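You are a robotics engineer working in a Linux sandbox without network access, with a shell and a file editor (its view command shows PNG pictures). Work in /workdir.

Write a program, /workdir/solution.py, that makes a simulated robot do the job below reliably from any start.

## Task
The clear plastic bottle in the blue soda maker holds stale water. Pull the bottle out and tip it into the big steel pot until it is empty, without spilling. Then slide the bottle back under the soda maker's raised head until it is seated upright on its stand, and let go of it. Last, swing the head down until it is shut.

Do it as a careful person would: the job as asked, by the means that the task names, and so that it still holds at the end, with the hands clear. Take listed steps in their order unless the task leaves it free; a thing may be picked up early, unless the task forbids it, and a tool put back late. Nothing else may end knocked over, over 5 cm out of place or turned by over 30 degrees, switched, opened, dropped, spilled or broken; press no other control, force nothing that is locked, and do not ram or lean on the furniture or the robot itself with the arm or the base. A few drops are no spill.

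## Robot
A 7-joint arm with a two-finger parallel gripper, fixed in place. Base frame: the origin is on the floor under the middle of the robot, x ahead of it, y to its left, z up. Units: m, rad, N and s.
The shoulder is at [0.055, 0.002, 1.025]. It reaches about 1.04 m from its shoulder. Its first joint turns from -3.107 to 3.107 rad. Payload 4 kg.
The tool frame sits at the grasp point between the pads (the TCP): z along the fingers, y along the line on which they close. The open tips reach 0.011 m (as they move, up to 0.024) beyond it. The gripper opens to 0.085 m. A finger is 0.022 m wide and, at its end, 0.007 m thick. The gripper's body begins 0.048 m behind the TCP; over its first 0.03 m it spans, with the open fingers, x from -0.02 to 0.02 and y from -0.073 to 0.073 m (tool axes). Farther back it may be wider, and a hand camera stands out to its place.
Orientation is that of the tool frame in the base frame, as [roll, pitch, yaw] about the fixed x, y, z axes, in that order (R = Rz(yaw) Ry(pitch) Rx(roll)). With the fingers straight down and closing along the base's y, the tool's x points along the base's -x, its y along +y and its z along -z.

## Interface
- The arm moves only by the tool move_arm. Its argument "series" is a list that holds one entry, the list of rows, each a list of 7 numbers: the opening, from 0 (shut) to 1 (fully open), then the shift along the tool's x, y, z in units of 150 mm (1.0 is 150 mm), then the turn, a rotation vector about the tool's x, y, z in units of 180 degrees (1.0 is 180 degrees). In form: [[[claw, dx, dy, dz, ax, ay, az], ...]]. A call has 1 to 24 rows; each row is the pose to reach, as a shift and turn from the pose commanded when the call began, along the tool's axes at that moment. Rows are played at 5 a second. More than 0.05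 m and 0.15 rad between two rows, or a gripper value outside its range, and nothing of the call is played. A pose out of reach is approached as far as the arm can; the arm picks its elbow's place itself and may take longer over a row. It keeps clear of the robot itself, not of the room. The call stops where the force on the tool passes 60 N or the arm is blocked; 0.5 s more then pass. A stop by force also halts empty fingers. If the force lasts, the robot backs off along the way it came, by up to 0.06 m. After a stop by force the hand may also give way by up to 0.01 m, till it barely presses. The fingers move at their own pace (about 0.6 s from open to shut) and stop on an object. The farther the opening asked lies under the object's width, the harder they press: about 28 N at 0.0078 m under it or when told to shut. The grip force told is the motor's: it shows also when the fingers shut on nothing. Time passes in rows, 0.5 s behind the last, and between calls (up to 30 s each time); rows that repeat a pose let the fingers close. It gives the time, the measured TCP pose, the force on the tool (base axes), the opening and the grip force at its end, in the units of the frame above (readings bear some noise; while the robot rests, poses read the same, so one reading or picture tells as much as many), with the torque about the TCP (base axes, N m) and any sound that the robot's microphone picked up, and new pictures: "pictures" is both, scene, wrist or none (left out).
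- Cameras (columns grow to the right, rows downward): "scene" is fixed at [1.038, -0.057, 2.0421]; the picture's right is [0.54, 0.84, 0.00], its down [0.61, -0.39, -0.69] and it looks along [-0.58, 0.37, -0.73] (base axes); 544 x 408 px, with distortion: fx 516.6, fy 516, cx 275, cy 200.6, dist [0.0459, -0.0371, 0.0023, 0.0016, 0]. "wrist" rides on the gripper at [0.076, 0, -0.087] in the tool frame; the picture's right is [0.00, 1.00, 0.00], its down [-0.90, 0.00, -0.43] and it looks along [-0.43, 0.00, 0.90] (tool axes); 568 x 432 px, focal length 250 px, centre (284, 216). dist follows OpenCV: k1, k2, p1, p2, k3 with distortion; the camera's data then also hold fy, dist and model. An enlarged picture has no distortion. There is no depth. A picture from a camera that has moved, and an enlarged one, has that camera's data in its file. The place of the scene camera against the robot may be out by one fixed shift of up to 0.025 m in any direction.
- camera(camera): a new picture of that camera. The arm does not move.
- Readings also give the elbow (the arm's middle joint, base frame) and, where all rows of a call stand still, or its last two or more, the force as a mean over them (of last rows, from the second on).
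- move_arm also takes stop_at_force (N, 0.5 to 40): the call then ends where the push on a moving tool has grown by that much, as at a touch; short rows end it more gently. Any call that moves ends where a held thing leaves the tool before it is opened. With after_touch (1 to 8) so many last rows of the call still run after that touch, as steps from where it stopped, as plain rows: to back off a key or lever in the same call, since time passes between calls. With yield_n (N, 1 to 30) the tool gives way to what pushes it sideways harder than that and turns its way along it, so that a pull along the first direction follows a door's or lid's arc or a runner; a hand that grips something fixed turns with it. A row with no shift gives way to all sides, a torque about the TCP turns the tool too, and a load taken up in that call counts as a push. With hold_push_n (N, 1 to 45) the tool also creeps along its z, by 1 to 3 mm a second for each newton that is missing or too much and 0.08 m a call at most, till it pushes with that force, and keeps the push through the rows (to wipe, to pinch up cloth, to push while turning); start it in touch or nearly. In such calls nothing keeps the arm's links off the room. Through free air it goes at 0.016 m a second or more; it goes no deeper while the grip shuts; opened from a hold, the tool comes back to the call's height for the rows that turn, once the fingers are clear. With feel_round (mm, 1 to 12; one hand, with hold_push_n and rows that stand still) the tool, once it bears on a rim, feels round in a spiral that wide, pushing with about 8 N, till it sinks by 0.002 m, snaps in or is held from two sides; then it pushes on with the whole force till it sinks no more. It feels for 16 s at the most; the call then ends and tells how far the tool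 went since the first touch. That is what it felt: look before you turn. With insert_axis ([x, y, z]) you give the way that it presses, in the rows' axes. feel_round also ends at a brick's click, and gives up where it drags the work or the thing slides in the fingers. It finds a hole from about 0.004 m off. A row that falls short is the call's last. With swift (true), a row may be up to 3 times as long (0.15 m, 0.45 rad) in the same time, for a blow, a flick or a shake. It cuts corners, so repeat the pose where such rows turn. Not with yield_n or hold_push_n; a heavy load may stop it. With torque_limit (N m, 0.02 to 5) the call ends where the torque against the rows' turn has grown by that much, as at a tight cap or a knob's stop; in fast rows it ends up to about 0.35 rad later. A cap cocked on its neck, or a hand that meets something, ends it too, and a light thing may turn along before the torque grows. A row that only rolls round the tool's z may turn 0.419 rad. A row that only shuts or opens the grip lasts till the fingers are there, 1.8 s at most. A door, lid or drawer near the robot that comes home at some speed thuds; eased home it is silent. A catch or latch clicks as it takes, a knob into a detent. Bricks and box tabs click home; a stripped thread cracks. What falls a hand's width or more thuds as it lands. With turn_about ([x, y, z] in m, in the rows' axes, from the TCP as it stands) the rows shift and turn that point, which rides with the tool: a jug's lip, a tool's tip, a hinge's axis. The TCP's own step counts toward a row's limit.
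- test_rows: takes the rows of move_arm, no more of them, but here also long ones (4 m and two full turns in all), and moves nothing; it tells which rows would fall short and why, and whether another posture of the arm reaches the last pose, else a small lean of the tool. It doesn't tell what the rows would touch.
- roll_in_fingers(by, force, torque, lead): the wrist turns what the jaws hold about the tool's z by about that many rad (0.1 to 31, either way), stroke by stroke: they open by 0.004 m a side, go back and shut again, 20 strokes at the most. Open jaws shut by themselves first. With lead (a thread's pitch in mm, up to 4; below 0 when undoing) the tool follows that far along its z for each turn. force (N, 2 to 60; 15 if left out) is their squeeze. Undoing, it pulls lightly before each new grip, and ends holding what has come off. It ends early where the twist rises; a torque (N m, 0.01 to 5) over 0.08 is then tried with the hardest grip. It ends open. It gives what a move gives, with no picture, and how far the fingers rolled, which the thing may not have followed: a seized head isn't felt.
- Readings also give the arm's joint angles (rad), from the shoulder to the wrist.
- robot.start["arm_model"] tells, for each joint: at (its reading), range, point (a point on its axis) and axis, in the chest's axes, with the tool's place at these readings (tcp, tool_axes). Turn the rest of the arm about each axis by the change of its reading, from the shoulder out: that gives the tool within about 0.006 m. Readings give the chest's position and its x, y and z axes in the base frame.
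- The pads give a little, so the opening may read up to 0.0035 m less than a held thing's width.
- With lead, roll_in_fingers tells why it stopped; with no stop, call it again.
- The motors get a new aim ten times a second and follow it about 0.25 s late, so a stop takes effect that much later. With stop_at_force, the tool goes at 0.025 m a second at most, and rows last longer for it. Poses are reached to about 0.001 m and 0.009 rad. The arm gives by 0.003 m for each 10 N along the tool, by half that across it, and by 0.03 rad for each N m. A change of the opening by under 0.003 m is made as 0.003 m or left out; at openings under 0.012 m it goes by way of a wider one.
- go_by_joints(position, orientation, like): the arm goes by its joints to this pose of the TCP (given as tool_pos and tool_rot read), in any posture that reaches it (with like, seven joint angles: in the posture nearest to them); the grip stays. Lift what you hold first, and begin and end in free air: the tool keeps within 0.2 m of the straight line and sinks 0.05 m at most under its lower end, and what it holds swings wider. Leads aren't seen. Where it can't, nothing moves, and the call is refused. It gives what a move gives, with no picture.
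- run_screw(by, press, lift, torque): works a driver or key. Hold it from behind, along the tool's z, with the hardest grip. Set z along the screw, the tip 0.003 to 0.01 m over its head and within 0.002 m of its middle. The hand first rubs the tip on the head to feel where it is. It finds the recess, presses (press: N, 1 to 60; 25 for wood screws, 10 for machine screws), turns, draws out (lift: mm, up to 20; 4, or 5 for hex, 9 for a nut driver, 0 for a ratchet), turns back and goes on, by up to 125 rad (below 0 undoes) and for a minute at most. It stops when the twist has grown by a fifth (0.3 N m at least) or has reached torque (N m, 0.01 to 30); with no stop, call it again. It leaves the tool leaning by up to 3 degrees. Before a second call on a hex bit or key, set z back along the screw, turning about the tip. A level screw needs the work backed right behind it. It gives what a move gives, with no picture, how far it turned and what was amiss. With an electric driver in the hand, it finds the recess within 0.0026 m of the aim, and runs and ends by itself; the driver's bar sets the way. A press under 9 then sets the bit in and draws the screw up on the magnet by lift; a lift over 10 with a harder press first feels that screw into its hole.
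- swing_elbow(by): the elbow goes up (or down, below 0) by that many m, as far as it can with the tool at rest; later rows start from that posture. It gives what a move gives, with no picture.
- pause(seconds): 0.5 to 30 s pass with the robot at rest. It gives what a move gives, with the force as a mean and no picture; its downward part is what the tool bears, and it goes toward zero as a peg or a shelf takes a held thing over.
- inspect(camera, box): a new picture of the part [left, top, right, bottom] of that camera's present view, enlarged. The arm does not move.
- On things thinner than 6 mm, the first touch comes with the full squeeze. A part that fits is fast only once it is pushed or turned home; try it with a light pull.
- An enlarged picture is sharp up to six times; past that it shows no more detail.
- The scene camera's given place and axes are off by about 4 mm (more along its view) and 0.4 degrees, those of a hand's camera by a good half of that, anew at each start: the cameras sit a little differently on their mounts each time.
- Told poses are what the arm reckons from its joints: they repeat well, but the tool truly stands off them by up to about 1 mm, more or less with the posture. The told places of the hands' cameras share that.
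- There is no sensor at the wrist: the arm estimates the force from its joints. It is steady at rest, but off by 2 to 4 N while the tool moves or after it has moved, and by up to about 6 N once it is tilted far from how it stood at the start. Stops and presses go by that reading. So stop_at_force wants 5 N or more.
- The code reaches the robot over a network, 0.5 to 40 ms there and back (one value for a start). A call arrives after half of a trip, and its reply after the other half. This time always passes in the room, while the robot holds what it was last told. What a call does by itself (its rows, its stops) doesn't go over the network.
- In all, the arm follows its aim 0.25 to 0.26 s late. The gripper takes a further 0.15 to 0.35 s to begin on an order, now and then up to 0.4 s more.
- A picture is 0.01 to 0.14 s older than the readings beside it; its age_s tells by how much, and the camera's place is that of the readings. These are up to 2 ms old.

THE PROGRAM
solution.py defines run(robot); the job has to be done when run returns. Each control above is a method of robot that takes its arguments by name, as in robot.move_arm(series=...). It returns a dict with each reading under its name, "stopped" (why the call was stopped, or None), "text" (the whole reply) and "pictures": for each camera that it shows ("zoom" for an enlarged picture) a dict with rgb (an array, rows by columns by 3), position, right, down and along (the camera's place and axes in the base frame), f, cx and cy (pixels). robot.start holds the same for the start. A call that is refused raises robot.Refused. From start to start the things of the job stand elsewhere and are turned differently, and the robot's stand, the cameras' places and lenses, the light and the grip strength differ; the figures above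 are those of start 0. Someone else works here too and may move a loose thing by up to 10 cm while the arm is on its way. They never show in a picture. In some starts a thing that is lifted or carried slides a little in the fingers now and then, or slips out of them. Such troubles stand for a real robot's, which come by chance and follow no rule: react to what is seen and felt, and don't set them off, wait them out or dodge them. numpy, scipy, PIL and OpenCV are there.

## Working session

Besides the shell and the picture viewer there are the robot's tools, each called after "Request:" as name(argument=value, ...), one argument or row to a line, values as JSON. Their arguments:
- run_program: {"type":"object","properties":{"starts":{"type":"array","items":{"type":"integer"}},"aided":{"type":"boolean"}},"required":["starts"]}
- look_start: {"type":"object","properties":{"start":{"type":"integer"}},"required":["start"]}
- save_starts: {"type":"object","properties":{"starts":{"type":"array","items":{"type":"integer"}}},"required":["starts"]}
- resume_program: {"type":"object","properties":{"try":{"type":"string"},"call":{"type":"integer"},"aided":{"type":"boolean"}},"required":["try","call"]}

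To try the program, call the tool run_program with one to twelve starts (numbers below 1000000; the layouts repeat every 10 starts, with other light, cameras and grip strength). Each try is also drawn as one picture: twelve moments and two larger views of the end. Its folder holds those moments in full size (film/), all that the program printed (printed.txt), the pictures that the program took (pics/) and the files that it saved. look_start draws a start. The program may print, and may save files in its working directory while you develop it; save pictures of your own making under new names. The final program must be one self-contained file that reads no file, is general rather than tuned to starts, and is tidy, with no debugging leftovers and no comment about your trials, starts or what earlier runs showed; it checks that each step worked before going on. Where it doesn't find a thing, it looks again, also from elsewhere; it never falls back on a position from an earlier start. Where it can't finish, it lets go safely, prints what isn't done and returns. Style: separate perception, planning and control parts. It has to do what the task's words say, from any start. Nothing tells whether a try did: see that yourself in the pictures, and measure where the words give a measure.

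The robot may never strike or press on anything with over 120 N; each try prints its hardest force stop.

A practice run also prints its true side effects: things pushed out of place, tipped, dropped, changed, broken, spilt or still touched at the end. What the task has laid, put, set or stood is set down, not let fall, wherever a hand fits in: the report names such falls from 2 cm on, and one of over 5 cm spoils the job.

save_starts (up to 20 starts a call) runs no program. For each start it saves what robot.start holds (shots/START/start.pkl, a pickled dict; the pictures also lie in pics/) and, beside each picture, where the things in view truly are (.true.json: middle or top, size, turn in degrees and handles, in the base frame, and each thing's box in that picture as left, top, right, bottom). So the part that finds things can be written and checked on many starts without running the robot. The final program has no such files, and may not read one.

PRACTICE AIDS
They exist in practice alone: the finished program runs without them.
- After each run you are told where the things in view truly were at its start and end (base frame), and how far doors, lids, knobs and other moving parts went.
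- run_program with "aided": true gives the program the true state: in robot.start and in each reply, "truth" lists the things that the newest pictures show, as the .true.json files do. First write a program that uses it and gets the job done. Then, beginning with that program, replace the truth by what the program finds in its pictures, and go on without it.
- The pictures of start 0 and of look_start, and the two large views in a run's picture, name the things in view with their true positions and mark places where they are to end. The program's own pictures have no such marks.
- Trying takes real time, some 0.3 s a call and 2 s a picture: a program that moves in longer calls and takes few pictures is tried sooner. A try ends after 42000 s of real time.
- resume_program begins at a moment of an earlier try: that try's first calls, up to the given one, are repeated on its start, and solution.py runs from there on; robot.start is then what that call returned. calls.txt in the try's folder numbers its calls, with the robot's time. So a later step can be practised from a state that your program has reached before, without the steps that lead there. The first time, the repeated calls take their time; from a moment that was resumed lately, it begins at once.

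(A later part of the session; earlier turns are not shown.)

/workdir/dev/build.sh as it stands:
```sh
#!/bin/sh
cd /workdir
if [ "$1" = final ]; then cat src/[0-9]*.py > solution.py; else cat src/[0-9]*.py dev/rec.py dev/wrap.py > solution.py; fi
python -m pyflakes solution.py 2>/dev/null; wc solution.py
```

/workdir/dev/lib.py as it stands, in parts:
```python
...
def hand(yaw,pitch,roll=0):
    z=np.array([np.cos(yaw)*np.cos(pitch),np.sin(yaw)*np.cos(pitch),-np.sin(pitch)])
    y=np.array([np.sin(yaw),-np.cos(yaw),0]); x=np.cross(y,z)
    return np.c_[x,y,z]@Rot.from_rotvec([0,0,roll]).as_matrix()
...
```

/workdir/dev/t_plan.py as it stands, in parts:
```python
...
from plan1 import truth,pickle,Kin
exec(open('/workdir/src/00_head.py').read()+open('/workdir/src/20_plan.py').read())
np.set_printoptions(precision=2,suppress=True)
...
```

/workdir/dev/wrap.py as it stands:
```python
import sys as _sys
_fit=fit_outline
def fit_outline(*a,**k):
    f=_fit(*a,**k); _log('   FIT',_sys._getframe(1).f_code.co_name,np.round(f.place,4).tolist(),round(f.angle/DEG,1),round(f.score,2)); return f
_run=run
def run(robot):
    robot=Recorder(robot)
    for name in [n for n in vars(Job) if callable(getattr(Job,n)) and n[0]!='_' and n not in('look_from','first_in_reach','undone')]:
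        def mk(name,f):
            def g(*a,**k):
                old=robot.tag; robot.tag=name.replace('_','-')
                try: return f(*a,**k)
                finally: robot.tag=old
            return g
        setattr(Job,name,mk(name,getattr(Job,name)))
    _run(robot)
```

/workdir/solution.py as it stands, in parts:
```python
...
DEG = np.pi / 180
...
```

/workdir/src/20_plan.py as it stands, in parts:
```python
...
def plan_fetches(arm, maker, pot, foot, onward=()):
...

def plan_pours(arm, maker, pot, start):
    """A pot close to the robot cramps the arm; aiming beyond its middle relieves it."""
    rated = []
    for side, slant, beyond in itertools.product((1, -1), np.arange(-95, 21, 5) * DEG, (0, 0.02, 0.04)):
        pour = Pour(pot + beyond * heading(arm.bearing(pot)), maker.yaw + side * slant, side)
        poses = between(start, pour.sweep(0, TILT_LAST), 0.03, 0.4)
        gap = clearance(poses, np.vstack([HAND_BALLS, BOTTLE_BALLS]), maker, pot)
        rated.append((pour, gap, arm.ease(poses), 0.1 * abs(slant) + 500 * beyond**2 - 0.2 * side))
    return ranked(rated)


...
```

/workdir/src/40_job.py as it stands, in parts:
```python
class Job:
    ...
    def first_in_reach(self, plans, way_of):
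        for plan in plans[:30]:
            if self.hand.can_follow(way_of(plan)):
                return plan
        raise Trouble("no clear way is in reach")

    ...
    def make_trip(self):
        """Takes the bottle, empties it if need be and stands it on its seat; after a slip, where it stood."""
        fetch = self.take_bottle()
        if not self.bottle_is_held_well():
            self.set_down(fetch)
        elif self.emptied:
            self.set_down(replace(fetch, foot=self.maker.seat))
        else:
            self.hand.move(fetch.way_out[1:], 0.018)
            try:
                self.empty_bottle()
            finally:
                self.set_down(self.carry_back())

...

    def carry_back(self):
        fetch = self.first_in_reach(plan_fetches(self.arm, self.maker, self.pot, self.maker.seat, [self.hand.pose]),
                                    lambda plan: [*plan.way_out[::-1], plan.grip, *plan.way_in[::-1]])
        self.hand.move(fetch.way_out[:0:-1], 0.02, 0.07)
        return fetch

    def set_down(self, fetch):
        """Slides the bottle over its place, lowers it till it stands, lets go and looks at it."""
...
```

Request:
run_program(
  starts=[27,29,31,25],
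)

```text
start 27: the program ran to its end; ended at 112 s after 69 calls; force stops 0; side effects: none; picture: runs/010_start27/film.png
truly, at the start (base frame, m): soda bottle middle [0.675, 0.279, 1.025], turned 45.0 degrees; steel pot middle [0.555, 0.09, 0.975], turned 73.0 degrees; soda maker head middle [0.719, 0.323, 1.313], turned to 49.8 degrees (shut 0.0, open 50.0); orange half middle [0.382, 0.283, 0.926]; jug rinser star middle [0.735, -0.042, 0.923], slid to -0.0 (shut 0.0, open 0.007); citrus board middle [0.417, 0.318, 0.906], turned -45.0 degrees
truly, at the end (base frame, m): soda bottle middle [0.675, 0.278, 1.025], turned 25.0 degrees; steel pot middle [0.555, 0.09, 0.975], turned 73.0 degrees; soda maker head middle [0.699, 0.303, 1.237], turned to -0.0 degrees (shut 0.0, open 50.0); soda maker gas button middle [0.675, 0.279, 1.273], slid to -0.0 (shut 0.0, open 0.003); blender lid middle [0.898, 0.163, 1.262], turned -45.0 degrees; bean dispenser lever middle [0.648, 0.506, 1.271], turned to -0.0 degrees (shut 0.0, open 40.0); soda maker middle [0.705, 0.309, 1.065], turned -45.0 degrees; blender jug middle [0.916, 0.145, 1.153], turned -45.0 degrees; blender drive middle [0.898, 0.163, 1.046], turned to -0.0 degrees (shut 0.0, open 180.0); blender speed dial middle [0.832, 0.097, 0.985], turned to 0.0 degrees (shut 0.0, open 120.0); orange half middle [0.382, 0.283, 0.926]
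truly, parts that move: soda maker head turns from 0 (shut) to 50 (open) degrees: 49.8 at the start, -0 to 49.8 on the way, -0 at the end; jug rinser star slides from 0 (shut) to 7 (open) mm: -0 at the start, -0 to -0 on the way, -0 at the end; citrus press lever turns from 0 (shut) to 70 (open) degrees: 70 at the start, 70 to 70 on the way, 70 at the end; soda maker gas button slides from 0 (shut) to 3 (open) mm: -0 at the start, -0 to -0 on the way, -0 at the end; bean dispenser lever turns from 0 (shut) to 40 (open) degrees: -0 at the start, -0 to -0 on the way, -0 at the end; blender speed dial turns from 0 (shut) to 120 (open) degrees: 0 at the start, 0 to 0 on the way, 0 at the end; blender drive turns from 0 (shut) to 180 (open) degrees: -0 at the start, -0 to -0 on the way, -0 at the end
Looking again: no clear way is in reach.
Done.

start 29: the program ran to its end; ended at 103 s after 61 calls; force stops 0; side effects: none; picture: runs/010_start29/film.png
truly, at the start (base frame, m): soda bottle middle [0.603, 0.344, 1.025], turned 45.0 degrees; steel pot middle [0.499, 0.135, 0.975], turned 11.0 degrees; soda maker stand top [0.603, 0.344, 0.915], turned 45.0 degrees; soda maker head middle [0.647, 0.388, 1.313], turned to 49.8 degrees (shut 0.0, open 50.0); jug rinser star middle [0.665, -0.042, 0.923], slid to -0.0 (shut 0.0, open 0.007); orange half middle [0.311, 0.283, 0.926]; citrus board middle [0.346, 0.318, 0.906], turned -45.0 degrees; lemon half middle [0.382, 0.354, 0.923]; blender speed dial middle [0.762, 0.097, 0.985], turned to 0.0 degrees (shut 0.0, open 120.0)
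truly, at the end (base frame, m): soda bottle middle [0.604, 0.344, 1.025], turned 36.0 degrees; steel pot middle [0.499, 0.135, 0.975], turned 11.0 degrees; soda maker head middle [0.627, 0.368, 1.237], turned to -0.0 degrees (shut 0.0, open 50.0); soda maker gas button middle [0.603, 0.344, 1.273], slid to -0.0 (shut 0.0, open 0.003); bean dispenser lever middle [0.577, 0.506, 1.271], turned to -0.0 degrees (shut 0.0, open 40.0); blender lid middle [0.827, 0.163, 1.262], turned -45.0 degrees; soda maker middle [0.633, 0.374, 1.065], turned -45.0 degrees; blender jug middle [0.845, 0.145, 1.153], turned -45.0 degrees; lemon half middle [0.382, 0.354, 0.923]; orange half middle [0.311, 0.283, 0.926]; citrus board middle [0.346, 0.318, 0.906], turned -45.0 degrees
truly, parts that move: soda maker head turns from 0 (shut) to 50 (open) degrees: 49.8 at the start, -0 to 50 on the way, -0 at the end; jug rinser star slides from 0 (shut) to 7 (open) mm: -0 at the start, -0 to -0 on the way, -0 at the end; blender speed dial turns from 0 (shut) to 120 (open) degrees: 0 at the start, 0 to 0 on the way, 0 at the end; soda maker gas button slides from 0 (shut) to 3 (open) mm: -0 at the start, -0 to -0 on the way, -0 at the end; bean dispenser lever turns from 0 (shut) to 40 (open) degrees: -0 at the start, -0 to -0 on the way, -0 at the end; citrus press lever turns from 0 (shut) to 70 (open) degrees: 70 at the start, 70 to 70 on the way, 70 at the end; blender drive turns from 0 (shut) to 180 (open) degrees: -0 at the start, -0 to -0 on the way, -0 at the end
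Done.

start 31: the program ran to its end; ended at 109 s after 67 calls; force stops 0; side effects: none; picture: runs/010_start31/film.png
truly, at the start (base frame, m): soda bottle middle [0.621, 0.17, 1.025], turned 0.0 degrees; steel pot middle [0.381, 0.14, 0.975], turned 0.0 degrees; soda maker stand top [0.621, 0.17, 0.915], turned 0.0 degrees; soda maker head middle [0.683, 0.17, 1.313], turned to 49.8 degrees (shut 0.0, open 50.0); blender speed dial middle [0.607, -0.07, 0.985], turned to 0.0 degrees (shut 0.0, open 120.0); blender jug middle [0.7, -0.095, 1.153], turned -90.0 degrees; jug rinser star middle [0.44, -0.1, 0.923], slid to -0.0 (shut 0.0, open 0.007); blender lid middle [0.7, -0.07, 1.262], turned -90.0 degrees; blender middle [0.7, -0.07, 0.975], turned -90.0 degrees; soda maker middle [0.664, 0.17, 1.065], turned -90.0 degrees; contact grill lid middle [0.646, -0.47, 1.076], turned to -0.0 degrees (shut 0.0, open 80.0); soda maker gas button middle [0.689, 0.17, 1.362], slid to -0.0 (shut 0.0, open 0.003)
truly, at the end (base frame, m): soda bottle middle [0.622, 0.171, 1.025], turned 5.0 degrees; steel pot middle [0.381, 0.14, 0.975], turned 0.0 degrees; soda maker stand top [0.621, 0.171, 0.915], turned -1.0 degrees; soda maker head middle [0.654, 0.171, 1.237], turned to -0.0 degrees (shut 0.0, open 50.0); soda maker gas button middle [0.621, 0.171, 1.273], slid to -0.0 (shut 0.0, open 0.003); blender lid middle [0.7, -0.07, 1.262], turned -90.0 degrees; bean dispenser lever middle [0.766, 0.35, 1.271], turned to -0.0 degrees (shut 0.0, open 40.0); soda maker middle [0.663, 0.171, 1.065], turned -91.0 degrees; blender jug middle [0.7, -0.095, 1.153], turned -90.0 degrees; blender drive middle [0.7, -0.07, 1.046], turned to -0.0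 degrees (shut 0.0, open 180.0); blender speed dial middle [0.607, -0.07, 0.985], turned to 0.0 degrees (shut 0.0, open 120.0); orange half middle [0.42, 0.38, 0.926]
truly, parts that move: soda maker head turns from 0 (shut) to 50 (open) degrees: 49.8 at the start, -0 to 49.9 on the way, -0 at the end; blender speed dial turns from 0 (shut) to 120 (open) degrees: 0 at the start, 0 to 0 on the way, 0 at the end; jug rinser star slides from 0 (shut) to 7 (open) mm: -0 at the start, -0 to -0 on the way, -0 at the end; contact grill lid turns from 0 (shut) to 80 (open) degrees: -0 at the start, -0 to -0 on the way, -0 at the end; soda maker gas button slides from 0 (shut) to 3 (open) mm: -0 at the start, -0 to -0 on the way, -0 at the end; bean dispenser lever turns from 0 (shut) to 40 (open) degrees: -0 at the start, -0 to -0 on the way, -0 at the end; blender drive turns from 0 (shut) to 180 (open) degrees: -0 at the start, -0 to -0 on the way, -0 at the end; citrus press lever turns from 0 (shut) to 70 (open) degrees: 70 at the start, 70 to 70 on the way, 70 at the end
The pot has been moved.
Done.

start 25: the program ran to its end; ended at 115 s after 67 calls; force stops 0; side effects: none; picture: runs/010_start25/film.png
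truly, at the start (base frame, m): soda bottle middle [0.62, 0.255, 1.025], turned 0.0 degrees; steel pot middle [0.389, 0.189, 0.975], turned 66.0 degrees; soda maker stand top [0.62, 0.255, 0.915], turned 0.0 degrees; soda maker head middle [0.682, 0.255, 1.313], turned to 49.8 degrees (shut 0.0, open 50.0); jug rinser star middle [0.39, -0.05, 0.923], slid to -0.0 (shut 0.0, open 0.007); blender speed dial middle [0.557, -0.02, 0.985], turned to 0.0 degrees (shut 0.0, open 120.0); blender jug middle [0.65, -0.045, 1.153], turned -90.0 degrees; blender lid middle [0.65, -0.02, 1.262], turned -90.0 degrees; blender middle [0.65, -0.02, 0.975], turned -90.0 degrees; napkin drawer middle [0.381, 0.1, 0.705], slid to 0.0 (shut 0.0, open 0.37)
truly, at the end (base frame, m): soda bottle middle [0.619, 0.257, 1.025], turned 5.0 degrees; steel pot middle [0.389, 0.189, 0.975], turned 66.0 degrees; soda maker stand top [0.62, 0.255, 0.915], turned 0.0 degrees; soda maker head middle [0.654, 0.255, 1.237], turned to -0.0 degrees (shut 0.0, open 50.0); soda maker gas button middle [0.62, 0.255, 1.273], slid to -0.0 (shut 0.0, open 0.003); bean dispenser lever middle [0.716, 0.4, 1.271], turned to -0.0 degrees (shut 0.0, open 40.0); blender lid middle [0.65, -0.02, 1.262], turned -90.0 degrees; soda maker middle [0.662, 0.255, 1.065], turned -90.0 degrees; blender jug middle [0.65, -0.045, 1.153], turned -90.0 degrees; citrus press lever middle [0.588, 0.65, 1.287], turned to 70.0 degrees (shut 0.0, open 70.0); lemon half middle [0.47, 0.43, 0.923]; orange half middle [0.37, 0.43, 0.926]; blender speed dial middle [0.557, -0.02, 0.985], turned to 0.0 degrees (shut 0.0, open 120.0)
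truly, parts that move: soda maker head turns from 0 (shut) to 50 (open) degrees: 49.8 at the start, -0 to 49.8 on the way, -0 at the end; jug rinser star slides from 0 (shut) to 7 (open) mm: -0 at the start, -0 to -0 on the way, -0 at the end; blender speed dial turns from 0 (shut) to 120 (open) degrees: 0 at the start, 0 to 0 on the way, 0 at the end; napkin drawer slides from 0 (shut) to 370 (open) mm: 0 at the start, 0 to 0 on the way, 0 at the end; bean dispenser lever turns from 0 (shut) to 40 (open) degrees: -0 at the start, -0 to -0 on the way, -0 at the end; blender drive turns from 0 (shut) to 180 (open) degrees: -0 at the start, -0 to -0 on the way, -0 at the end; citrus press lever turns from 0 (shut) to 70 (open) degrees: 70 at the start, 70 to 70 on the way, 70 at the end; soda maker gas button slides from 0 (shut) to 3 (open) mm: -0 at the start, -0 to -0 on the way, -0 at the end
The pot is not where it was.
Done.
```

```bash
cd /workdir; dev/build.sh final; grep -v FIT runs/010_start27/log.txt | sed 's/M=\[[^]]*\]//; s/F=\[[^]]*\]//' | cut -c1-330 | head -30; grep -c TEST runs/010_start27/log.txt; grep -h TEST runs/009*/log.txt runs/010*/log.txt | sort | uniq -c | cut -c1-300; grep FIT runs/010_start27/log.txt | head -22
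```

```text
  982  4669 43480 solution.py
2 find-soda-maker move_arm t=1.4 p=[0.3603, -0.0515, 1.2449]   w=0.0853 g=0 q=[1.77, -0.42, 1.21, 1.22, 0.44, 2.03, 2.76]
3 find-soda-maker go_by_joints t=10.0 p=[0.2812, 0.2502, 1.3246]   w=0.0853 g=0 q=[0.83, -0.41, 0.0, 1.55, -0.02, 1.22, 0.04]
7 survey move_arm t=13.3 p=[0.3655, 0.1364, 1.3244]   w=0.0853 g=0 q=[0.62, -0.41, 0.08, 1.54, 0.11, 1.24, -0.1]
9 survey move_arm t=15.8 p=[0.5733, 0.1754, 1.2277]   w=0.0853 g=0 q=[1.16, 0.07, 1.27, 1.67, -0.96, 0.96, 1.25]
12 let-go move_arm t=18.9 p=[0.5729, 0.1752, 1.2276]   w=0.0853 g=0 q=[1.16, 0.07, 1.27, 1.68, -0.96, 0.95, 1.25]
13 let-go move_arm t=20.2 p=[0.5325, 0.1342, 1.2682]   w=0.0853 g=0 q=[1.14, -0.18, 1.09, 1.64, -0.59, 0.92, 0.98]
14 empty-and-seat-bottle move_arm t=21.3 p=[0.5693, 0.1745, 1.2339]   w=0.0853 g=0 q=[1.21, 0.03, 1.27, 1.67, -0.9, 0.92, 1.19]
15 survey move_arm t=23.7 p=[0.3638, 0.1375, 1.3237]   w=0.0853 g=0 q=[0.59, -0.43, 0.07, 1.56, 0.1, 1.22, -0.09]
17 survey move_arm t=26.1 p=[0.5691, 0.1744, 1.2338]   w=0.0853 g=0 q=[1.06, 0.03, 1.12, 1.66, -0.89, 0.92, 1.18]
TEST every row is in reach
21 examine-bottle move_arm t=29.7 p=[0.6241, 0.1416, 1.232]   w=0.0853 g=0 q=[0.31, 0.5, 0.92, 1.18, -1.35, 1.74, 1.61]
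23 examine-bottle move_arm t=31.7 p=[0.648, 0.201, 1.1294]   w=0.0853 g=0 q=[0.2, 0.74, 0.62, 1.69, -1.93, 1.79, 2.29]
26 take-bottle move_arm t=34.0 p=[0.6741, 0.2798, 1.1226]   w=0.0853 g=0 q=[0.29, 0.76, 0.51, 1.62, -2.0, 1.6, 2.27]
27 take-bottle move_arm t=36.2 p=[0.6741, 0.2795, 1.1224]   w=0.0392 g=31 q=[0.29, 0.76, 0.5, 1.63, -2.0, 1.6, 2.28]
28 take-bottle move_arm t=37.6 p=[0.6748, 0.2785, 1.1402]   w=0.0392 g=30 q=[0.29, 0.73, 0.51, 1.61, -1.99, 1.59, 2.24]
30 make-trip move_arm t=41.0 p=[0.668, 0.1869, 1.2952]   w=0.0392 g=31 q=[0.14, 0.56, 0.58, 1.37, -1.85, 1.66, 1.84]
TEST every row is in reach
33 empty-bottle move_arm t=43.7 p=[0.5204, 0.1074, 1.2951]   w=0.0392 g=31 q=[0.12, 0.18, 0.71, 1.91, -1.65, 1.68, 2.05]
35 tip move_arm t=48.6 p=[0.5216, 0.1085, 1.226]   w=0.0392 g=31 q=[0.08, 0.3, 0.7, 2.04, -1.67, 1.76, 1.22]
37 tip move_arm t=50.6 p=[0.5206, 0.1078, 1.1633]   w=0.0392 g=31 q=[0.02, 0.43, 0.67, 2.13, -1.67, 1.82, 1.07]
39 tip move_arm t=56.1 p=[0.5215, 0.1087, 1.1578]   w=0.0392 g=31 q=[-0.04, 0.43, 0.58, 2.14, -1.67, 1.8, 0.78]
40 tip move_arm t=61.4 p=[0.5207, 0.1078, 1.157]   w=0.0392 g=31 q=[-0.06, 0.43, 0.56, 2.13, -1.66, 1.79, 0.42]
41 tip move_arm t=62.1 p=[0.5211, 0.1079, 1.1561]   w=0.0392 g=30 q=[-0.06, 0.44, 0.56, 2.14, -1.67, 1.79, 0.42]
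42 tip move_arm t=64.5 p=[0.521, 0.1085, 1.1571]   w=0.0392 g=30 q=[-0.07, 0.43, 0.55, 2.14, -1.66, 1.77, 0.07]
43 tip pause t=67.0 p=[0.5211, 0.1085, 1.1567]   w=0.0392 g=30 q=[-0.07, 0.43, 0.55, 2.14, -1.66, 1.77, 0.07]
44 right-bottle move_arm t=72.3 p=[0.5213, 0.1076, 1.2912]   w=0.0392 g=30 q=[0.05, 0.18, 0.62, 1.92, -1.64, 1.66, 1.62]
45 right-bottle move_arm t=73.8 p=[0.5209, 0.108, 1.294]   w=0.0392 g=31 q=[0.04, 0.17, 0.62, 1.92, -1.64, 1.66, 2.05]
TEST every row is in reach
47 carry-back move_arm t=77.7 p=[0.5842, 0.2424, 1.1697]   w=0.0392 g=31 q=[0.36, 0.35, 0.44, 2.18, -2.17, 1.31, 2.54]
49 set-down move_arm t=79.8 p=[0.6764, 0.2783, 1.1409]   w=0.0392 g=30 q=[0.38, 0.57, 0.4, 1.91, -2.27, 1.26, 2.48]
4
     64 TEST every row is in reach
   FIT refine_maker [0.6761, 0.2791, 0.9126] 44.7 0.47
   FIT refine_maker [0.6801, 0.2794, 0.9069] 44.7 0.68
   FIT find_camera_shift [-0.001, 0.0, 0.0025] 0.0 0.76
   FIT refine_maker [0.6754, 0.2789, 0.9168] 44.3 0.66
   FIT find_bottle [0.6754, 0.2785, 0.9143] 0.0 0.89
   FIT refine_maker [0.6762, 0.2793, 0.9143] 44.3 0.65
   FIT find_pot [0.5534, 0.091, 1.0493] 0.0 0.77
   FIT find_pot [0.5611, 0.0837, 1.0493] 0.0 0.66
   FIT refine_maker [0.6748, 0.2798, 0.9186] 44.3 0.61
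   FIT find_bottle [0.6772, 0.281, 0.9117] 0.0 0.87
   FIT refine_maker [0.6763, 0.2809, 0.9117] 44.3 0.6
   FIT find_pot [0.5515, 0.0906, 1.0467] 0.0 0.77
   FIT find_pot [0.5587, 0.0847, 1.0467] 0.0 0.68
   FIT find_bottle [0.6749, 0.2787, 0.9142] 0.0 0.85
   FIT refine_maker [0.6759, 0.2783, 0.9142] 45.1 0.6
   FIT find_water [0.6749, 0.2787, 0.9442] 0.0 0.63
   FIT find_pot [0.5536, 0.0949, 1.0467] 0.0 0.2
   FIT find_pot [0.5622, 0.2162, 1.0467] 0.0 0.31
   FIT find_slip [0.0105, 0.0, 0.0045] -0.3 0.6
   FIT find_slip [0.01, 0.0, 0.005] 0.0 0.6
   FIT find_pot [0.5592, 0.0875, 1.0467] 0.0 0.72
   FIT find_slip [0.013, -0.001, 0.0] -4.8 0.51
```

View /workdir/runs/010_start27/film.png

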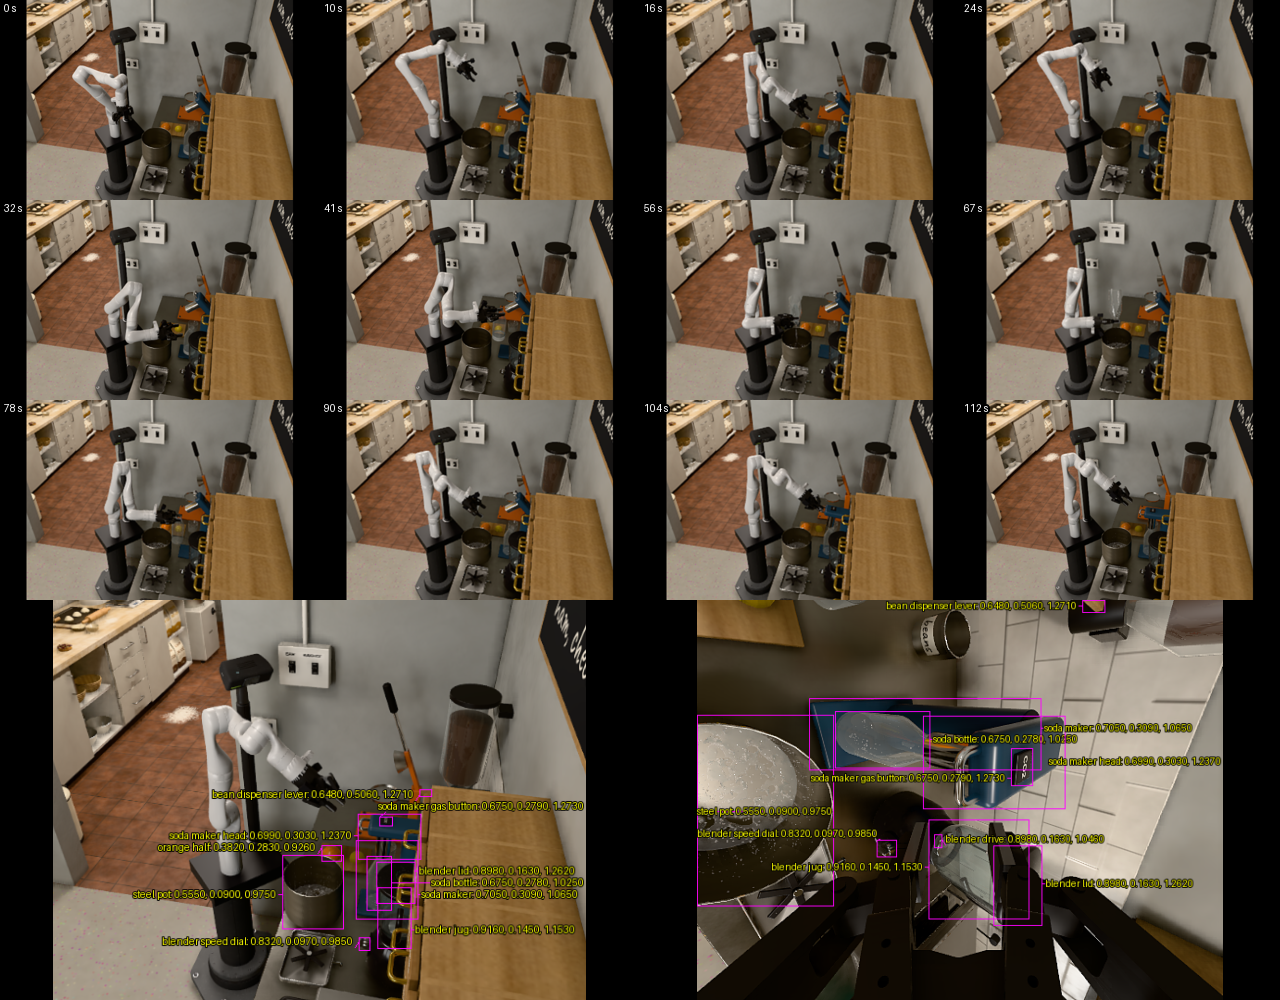

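```bash
cd /workdir; python - <<'E'
def sub(path,a,b):
    s=open(path).read(); assert s.count(a)==1,(path,a,s.count(a)); open(path,'w').write(s.replace(a,b))
J='src/40_job.py'
sub(J,"self.set_down(self.carry_back())","self.set_down(self.carry_back(fetch))")
sub(J,'''    def carry_back(self):
        fetch = self.first_in_reach(plan_fetches(self.arm, self.maker, self.pot, self.maker.seat, [self.hand.pose]),
''','''    def carry_back(self, came_by):
        fetch = self.first_in_reach(plan_returns(self.arm, self.maker, self.pot, self.hand.pose, came_by),
''')
sub('src/20_plan.py','''def plan_pours(arm, maker, pot, start):
''','''def plan_returns(arm, maker, pot, start, came_by):
    """Ways back to the seat: first those that face as the fetch did, last the very way that it came."""
    fetches = plan_fetches(arm, maker, pot, maker.seat, [start])
    fetches.sort(key=lambda fetch: abs(fetch.yaw - came_by.yaw) > 8 * DEG)
    return [*fetches, replace(came_by, foot=maker.seat)]


def plan_pours(arm, maker, pot, start):
''')
E
cd dev; python mock.py 005_start7,005_start8 none slip_lift pot_late bottle_moved 2>/dev/null | grep -v released; cd ..; dev/build.sh final; awk 'length>120{print FNR}' solution.py; python - <<'E'
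import ast,re
s=open('/workdir/solution.py').read(); t=ast.parse(s)
names=set()
for n in ast.walk(t):
    if isinstance(n,(ast.FunctionDef,ast.ClassDef)): names.add(n.name)
    if isinstance(n,ast.Name) and isinstance(n.ctx,ast.Store): names.add(n.id)
    if isinstance(n,ast.arg): names.add(n.arg)
print('used once:',[n for n in names if len(re.findall(r'\b%s\b'%n,s))<2])
E
sed -n '/^# Control/,$p' solution.py | sed -n '1,400p' | sed -n '/^class Job/,$p' | sed -n '88,215p'
```

```text
== 005_start7 none
   poured 35.0
Done.
   calls 34 pics 21 t 83 cpu 1.3 gap 0.022
== 005_start7 slip_lift
The bottle has slipped in the fingers.
   poured 35.0
Done.
   calls 44 pics 28 t 98 cpu 1.8 gap 0.022
== 005_start7 pot_late
The pot is not where it was.
   poured 35.0
Done.
   calls 38 pics 24 t 95 cpu 1.7 gap 0.020
== 005_start7 bottle_moved
Looking again: the bottle does not stand where it was.
   poured 35.0
Done.
   calls 41 pics 26 t 96 cpu 1.6 gap 0.022
== 005_start8 none
   poured 35.0
Done.
   calls 34 pics 21 t 81 cpu 1.2 gap 0.020
== 005_start8 slip_lift
The bottle has slipped in the fingers.
   poured 35.0
Done.
   calls 44 pics 28 t 96 cpu 1.4 gap 0.020
== 005_start8 pot_late
The pot is not where it was.
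   poured 23.0
Done.
   calls 38 pics 24 t 93 cpu 1.6 gap 0.020
== 005_start8 bottle_moved
Looking again: the bottle does not stand where it was.
   poured 35.0
Done.
   calls 41 pics 26 t 94 cpu 1.6 gap 0.020
  989  4716 43839 solution.py
used once: []
        if self.scene_error is None:
            return
        views, expected = [self.eyes.scene()], self.pot + self.scene_error
        if find_pot(views, expected, 0.01) is None:
            seen = find_pot(views, expected, self.MOVED_AT_MOST)
            if seen is not None and np.linalg.norm(seen - expected) > self.MOVED:
                print("The pot has been moved.")
                self.pot = seen - self.scene_error

    def bottle_is_held_well(self):
        """Each new grip is judged a little less strictly than the last."""
        if self.hand.holds(2 * NECK_RADIUS) and find_slip(self.eyes.in_hand()).severity < 1 + 0.25 * self.slips:
            return True
        print("The bottle has slipped in the fingers.")
        self.slips += 1
        return False

    # ---- The bottle

    def empty_and_seat_bottle(self):
        for trips_left in reversed(range(self.TRIPS)):
            try:
                self.make_trip()
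            except Trouble as trouble:
                print(f"Looking again: {trouble}.")
                self.let_go()
                self.hand.move([look_pose(self.maker.seat, self.maker.yaw)])
                self.survey()
                continue
            self.emptied = self.emptied and not self.water
            offset = np.linalg.norm(self.foot - self.maker.seat)
            if self.emptied and offset < (self.WELL_SEATED if trips_left > 2 else self.SEATED):
                self.seated = True
                return
        raise Trouble("the bottle did not end up empty on its seat")

    def make_trip(self):
        """Takes the bottle, empties it if need be and stands it on its seat; after a slip, where it stood."""
        fetch = self.take_bottle()
        if not self.bottle_is_held_well():
            self.set_down(fetch)
        elif self.emptied:
            self.set_down(replace(fetch, foot=self.maker.seat))
        else:
            self.hand.move(fetch.way_out[1:], 0.018)
            try:
                self.empty_bottle()
            finally:
                self.set_down(self.carry_back(fetch))

    def plan_fetch(self):
        return self.first_in_reach(plan_fetches(self.arm, self.maker, self.pot, self.foot),
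                                   lambda fetch: [*fetch.way_in, fetch.grip, *fetch.way_out])

    def take_bottle(self):
        for _ in range(self.TRIES):
            fetch, pot = self.plan_fetch(), self.pot
            self.examine_bottle(fetch.way_in)
            self.follow_pot()
            if max(np.linalg.norm(self.foot - fetch.foot), np.linalg.norm(self.pot - pot)) < 0.01:
                break
        else:
            raise Trouble("the things do not stay in place")
        fetch = replace(fetch, foot=self.foot)
        self.hand.move([fetch.ready, fetch.grip], 0.015)
        self.hand.open_to(0)
        if not self.hand.holds(2 * NECK_RADIUS):
            raise Trouble("the fingers missed the bottle's neck")
        self.hand.move(fetch.way_out[:1], 0.005)
        return fetch

    def empty_bottle(self):
        """Pours once the pot is seen under the mouth; leaves the bottle full if the grip has gone bad."""
        self.follow_pot()
        for _ in range(self.TRIES):
            pour = self.first_in_reach(plan_pours(self.arm, self.maker, self.pot, self.hand.pose),
                                       lambda plan: plan.sweep(0, TILT_LAST) + plan.sweep(TILT_LAST, 0))
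            self.hand.move([pour.at(0)], 0.02, 0.07)
            if not self.bottle_is_held_well():
                return
            try:
                self.tip(pour)
            finally:
                self.right_bottle(pour)
            if self.emptied:
                return

    def tip(self, pour):
        dry = dry_tilt(self.water or BODY_HEIGHT / 2)
        views = []
        for first, last in (0, dry - 20 * DEG), (dry - 20 * DEG, dry):
            self.hand.move(pour.sweep(first, last), 0.02, 0.06)
            views.append(self.eyes.wrist(self.hand.width))
        pot = find_pot(views, self.pot, self.MOVED_AT_MOST)
        if pot is None:
            raise Trouble("the pot is not under the bottle")
        if np.linalg.norm(pot - self.pot) > self.MOVED:
            print("The pot is not where it was.")
            self.pot = pot
            return
        self.hand.move(pour.sweep(dry, TILT_DRAINED), 0.02, 0.015)
        self.hand.move(pour.sweep(TILT_DRAINED, TILT_LAST), 0.02, 0.05)
        self.hand.wait(2)
        self.emptied = self.hand.holds(2 * NECK_RADIUS)

    def right_bottle(self, pour):
        """Turns the bottle upright over the pot; a cramped arm lifts it first."""
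        if self.hand.try_move(pour.sweep(tilt_of(self.hand.pose), 0), 0.02):
            self.hand.move([Pose(pour.at(0).place, self.hand.pose.axes), pour.at(0)], 0.02)

    def carry_back(self, came_by):
        fetch = self.first_in_reach(plan_returns(self.arm, self.maker, self.pot, self.hand.pose, came_by),
                                    lambda plan: [*plan.way_out[::-1], plan.grip, *plan.way_in[::-1]])
        self.hand.move(fetch.way_out[:0:-1], 0.02, 0.07)
        return fetch

    def set_down(self, fetch):
        """Slides the bottle over its place, lowers it till it stands, lets go and looks at it."""
        if not self.hand.holds(2 * NECK_RADIUS):
            raise Trouble("the bottle has left the fingers")
        slip = find_slip(self.eyes.in_hand())
        landing = fetch.landing(slip)
        height = np.clip(self.hand.pose.place[2] - landing.place[2], HOVER, HOVER + max(slip.down, 0))
        self.hand.move([landing.shifted(height * UP)], 0.015)
        for _ in range(self.TRIES):
            self.hand.try_move([landing.shifted(-0.007 * UP)], 0.0015, stop_at_force=6)
            height = self.hand.pose.place[2] - landing.place[2]
            if height < 0.004 or height < 0.006 + find_slip(self.eyes.in_hand()).down:
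```

```bash
cd /workdir; cat src/[0-9]*.py | cmp - solution.py && echo "solution.py is the final build"; python -c "import ast;ast.parse(open('solution.py').read())"; grep -n 'open(\|pickle\|truth\|Recorder' solution.py; md5sum solution.py
```

```text
solution.py is the final build
ae35d122da8d251272995fdcfda6dae1  solution.py
```

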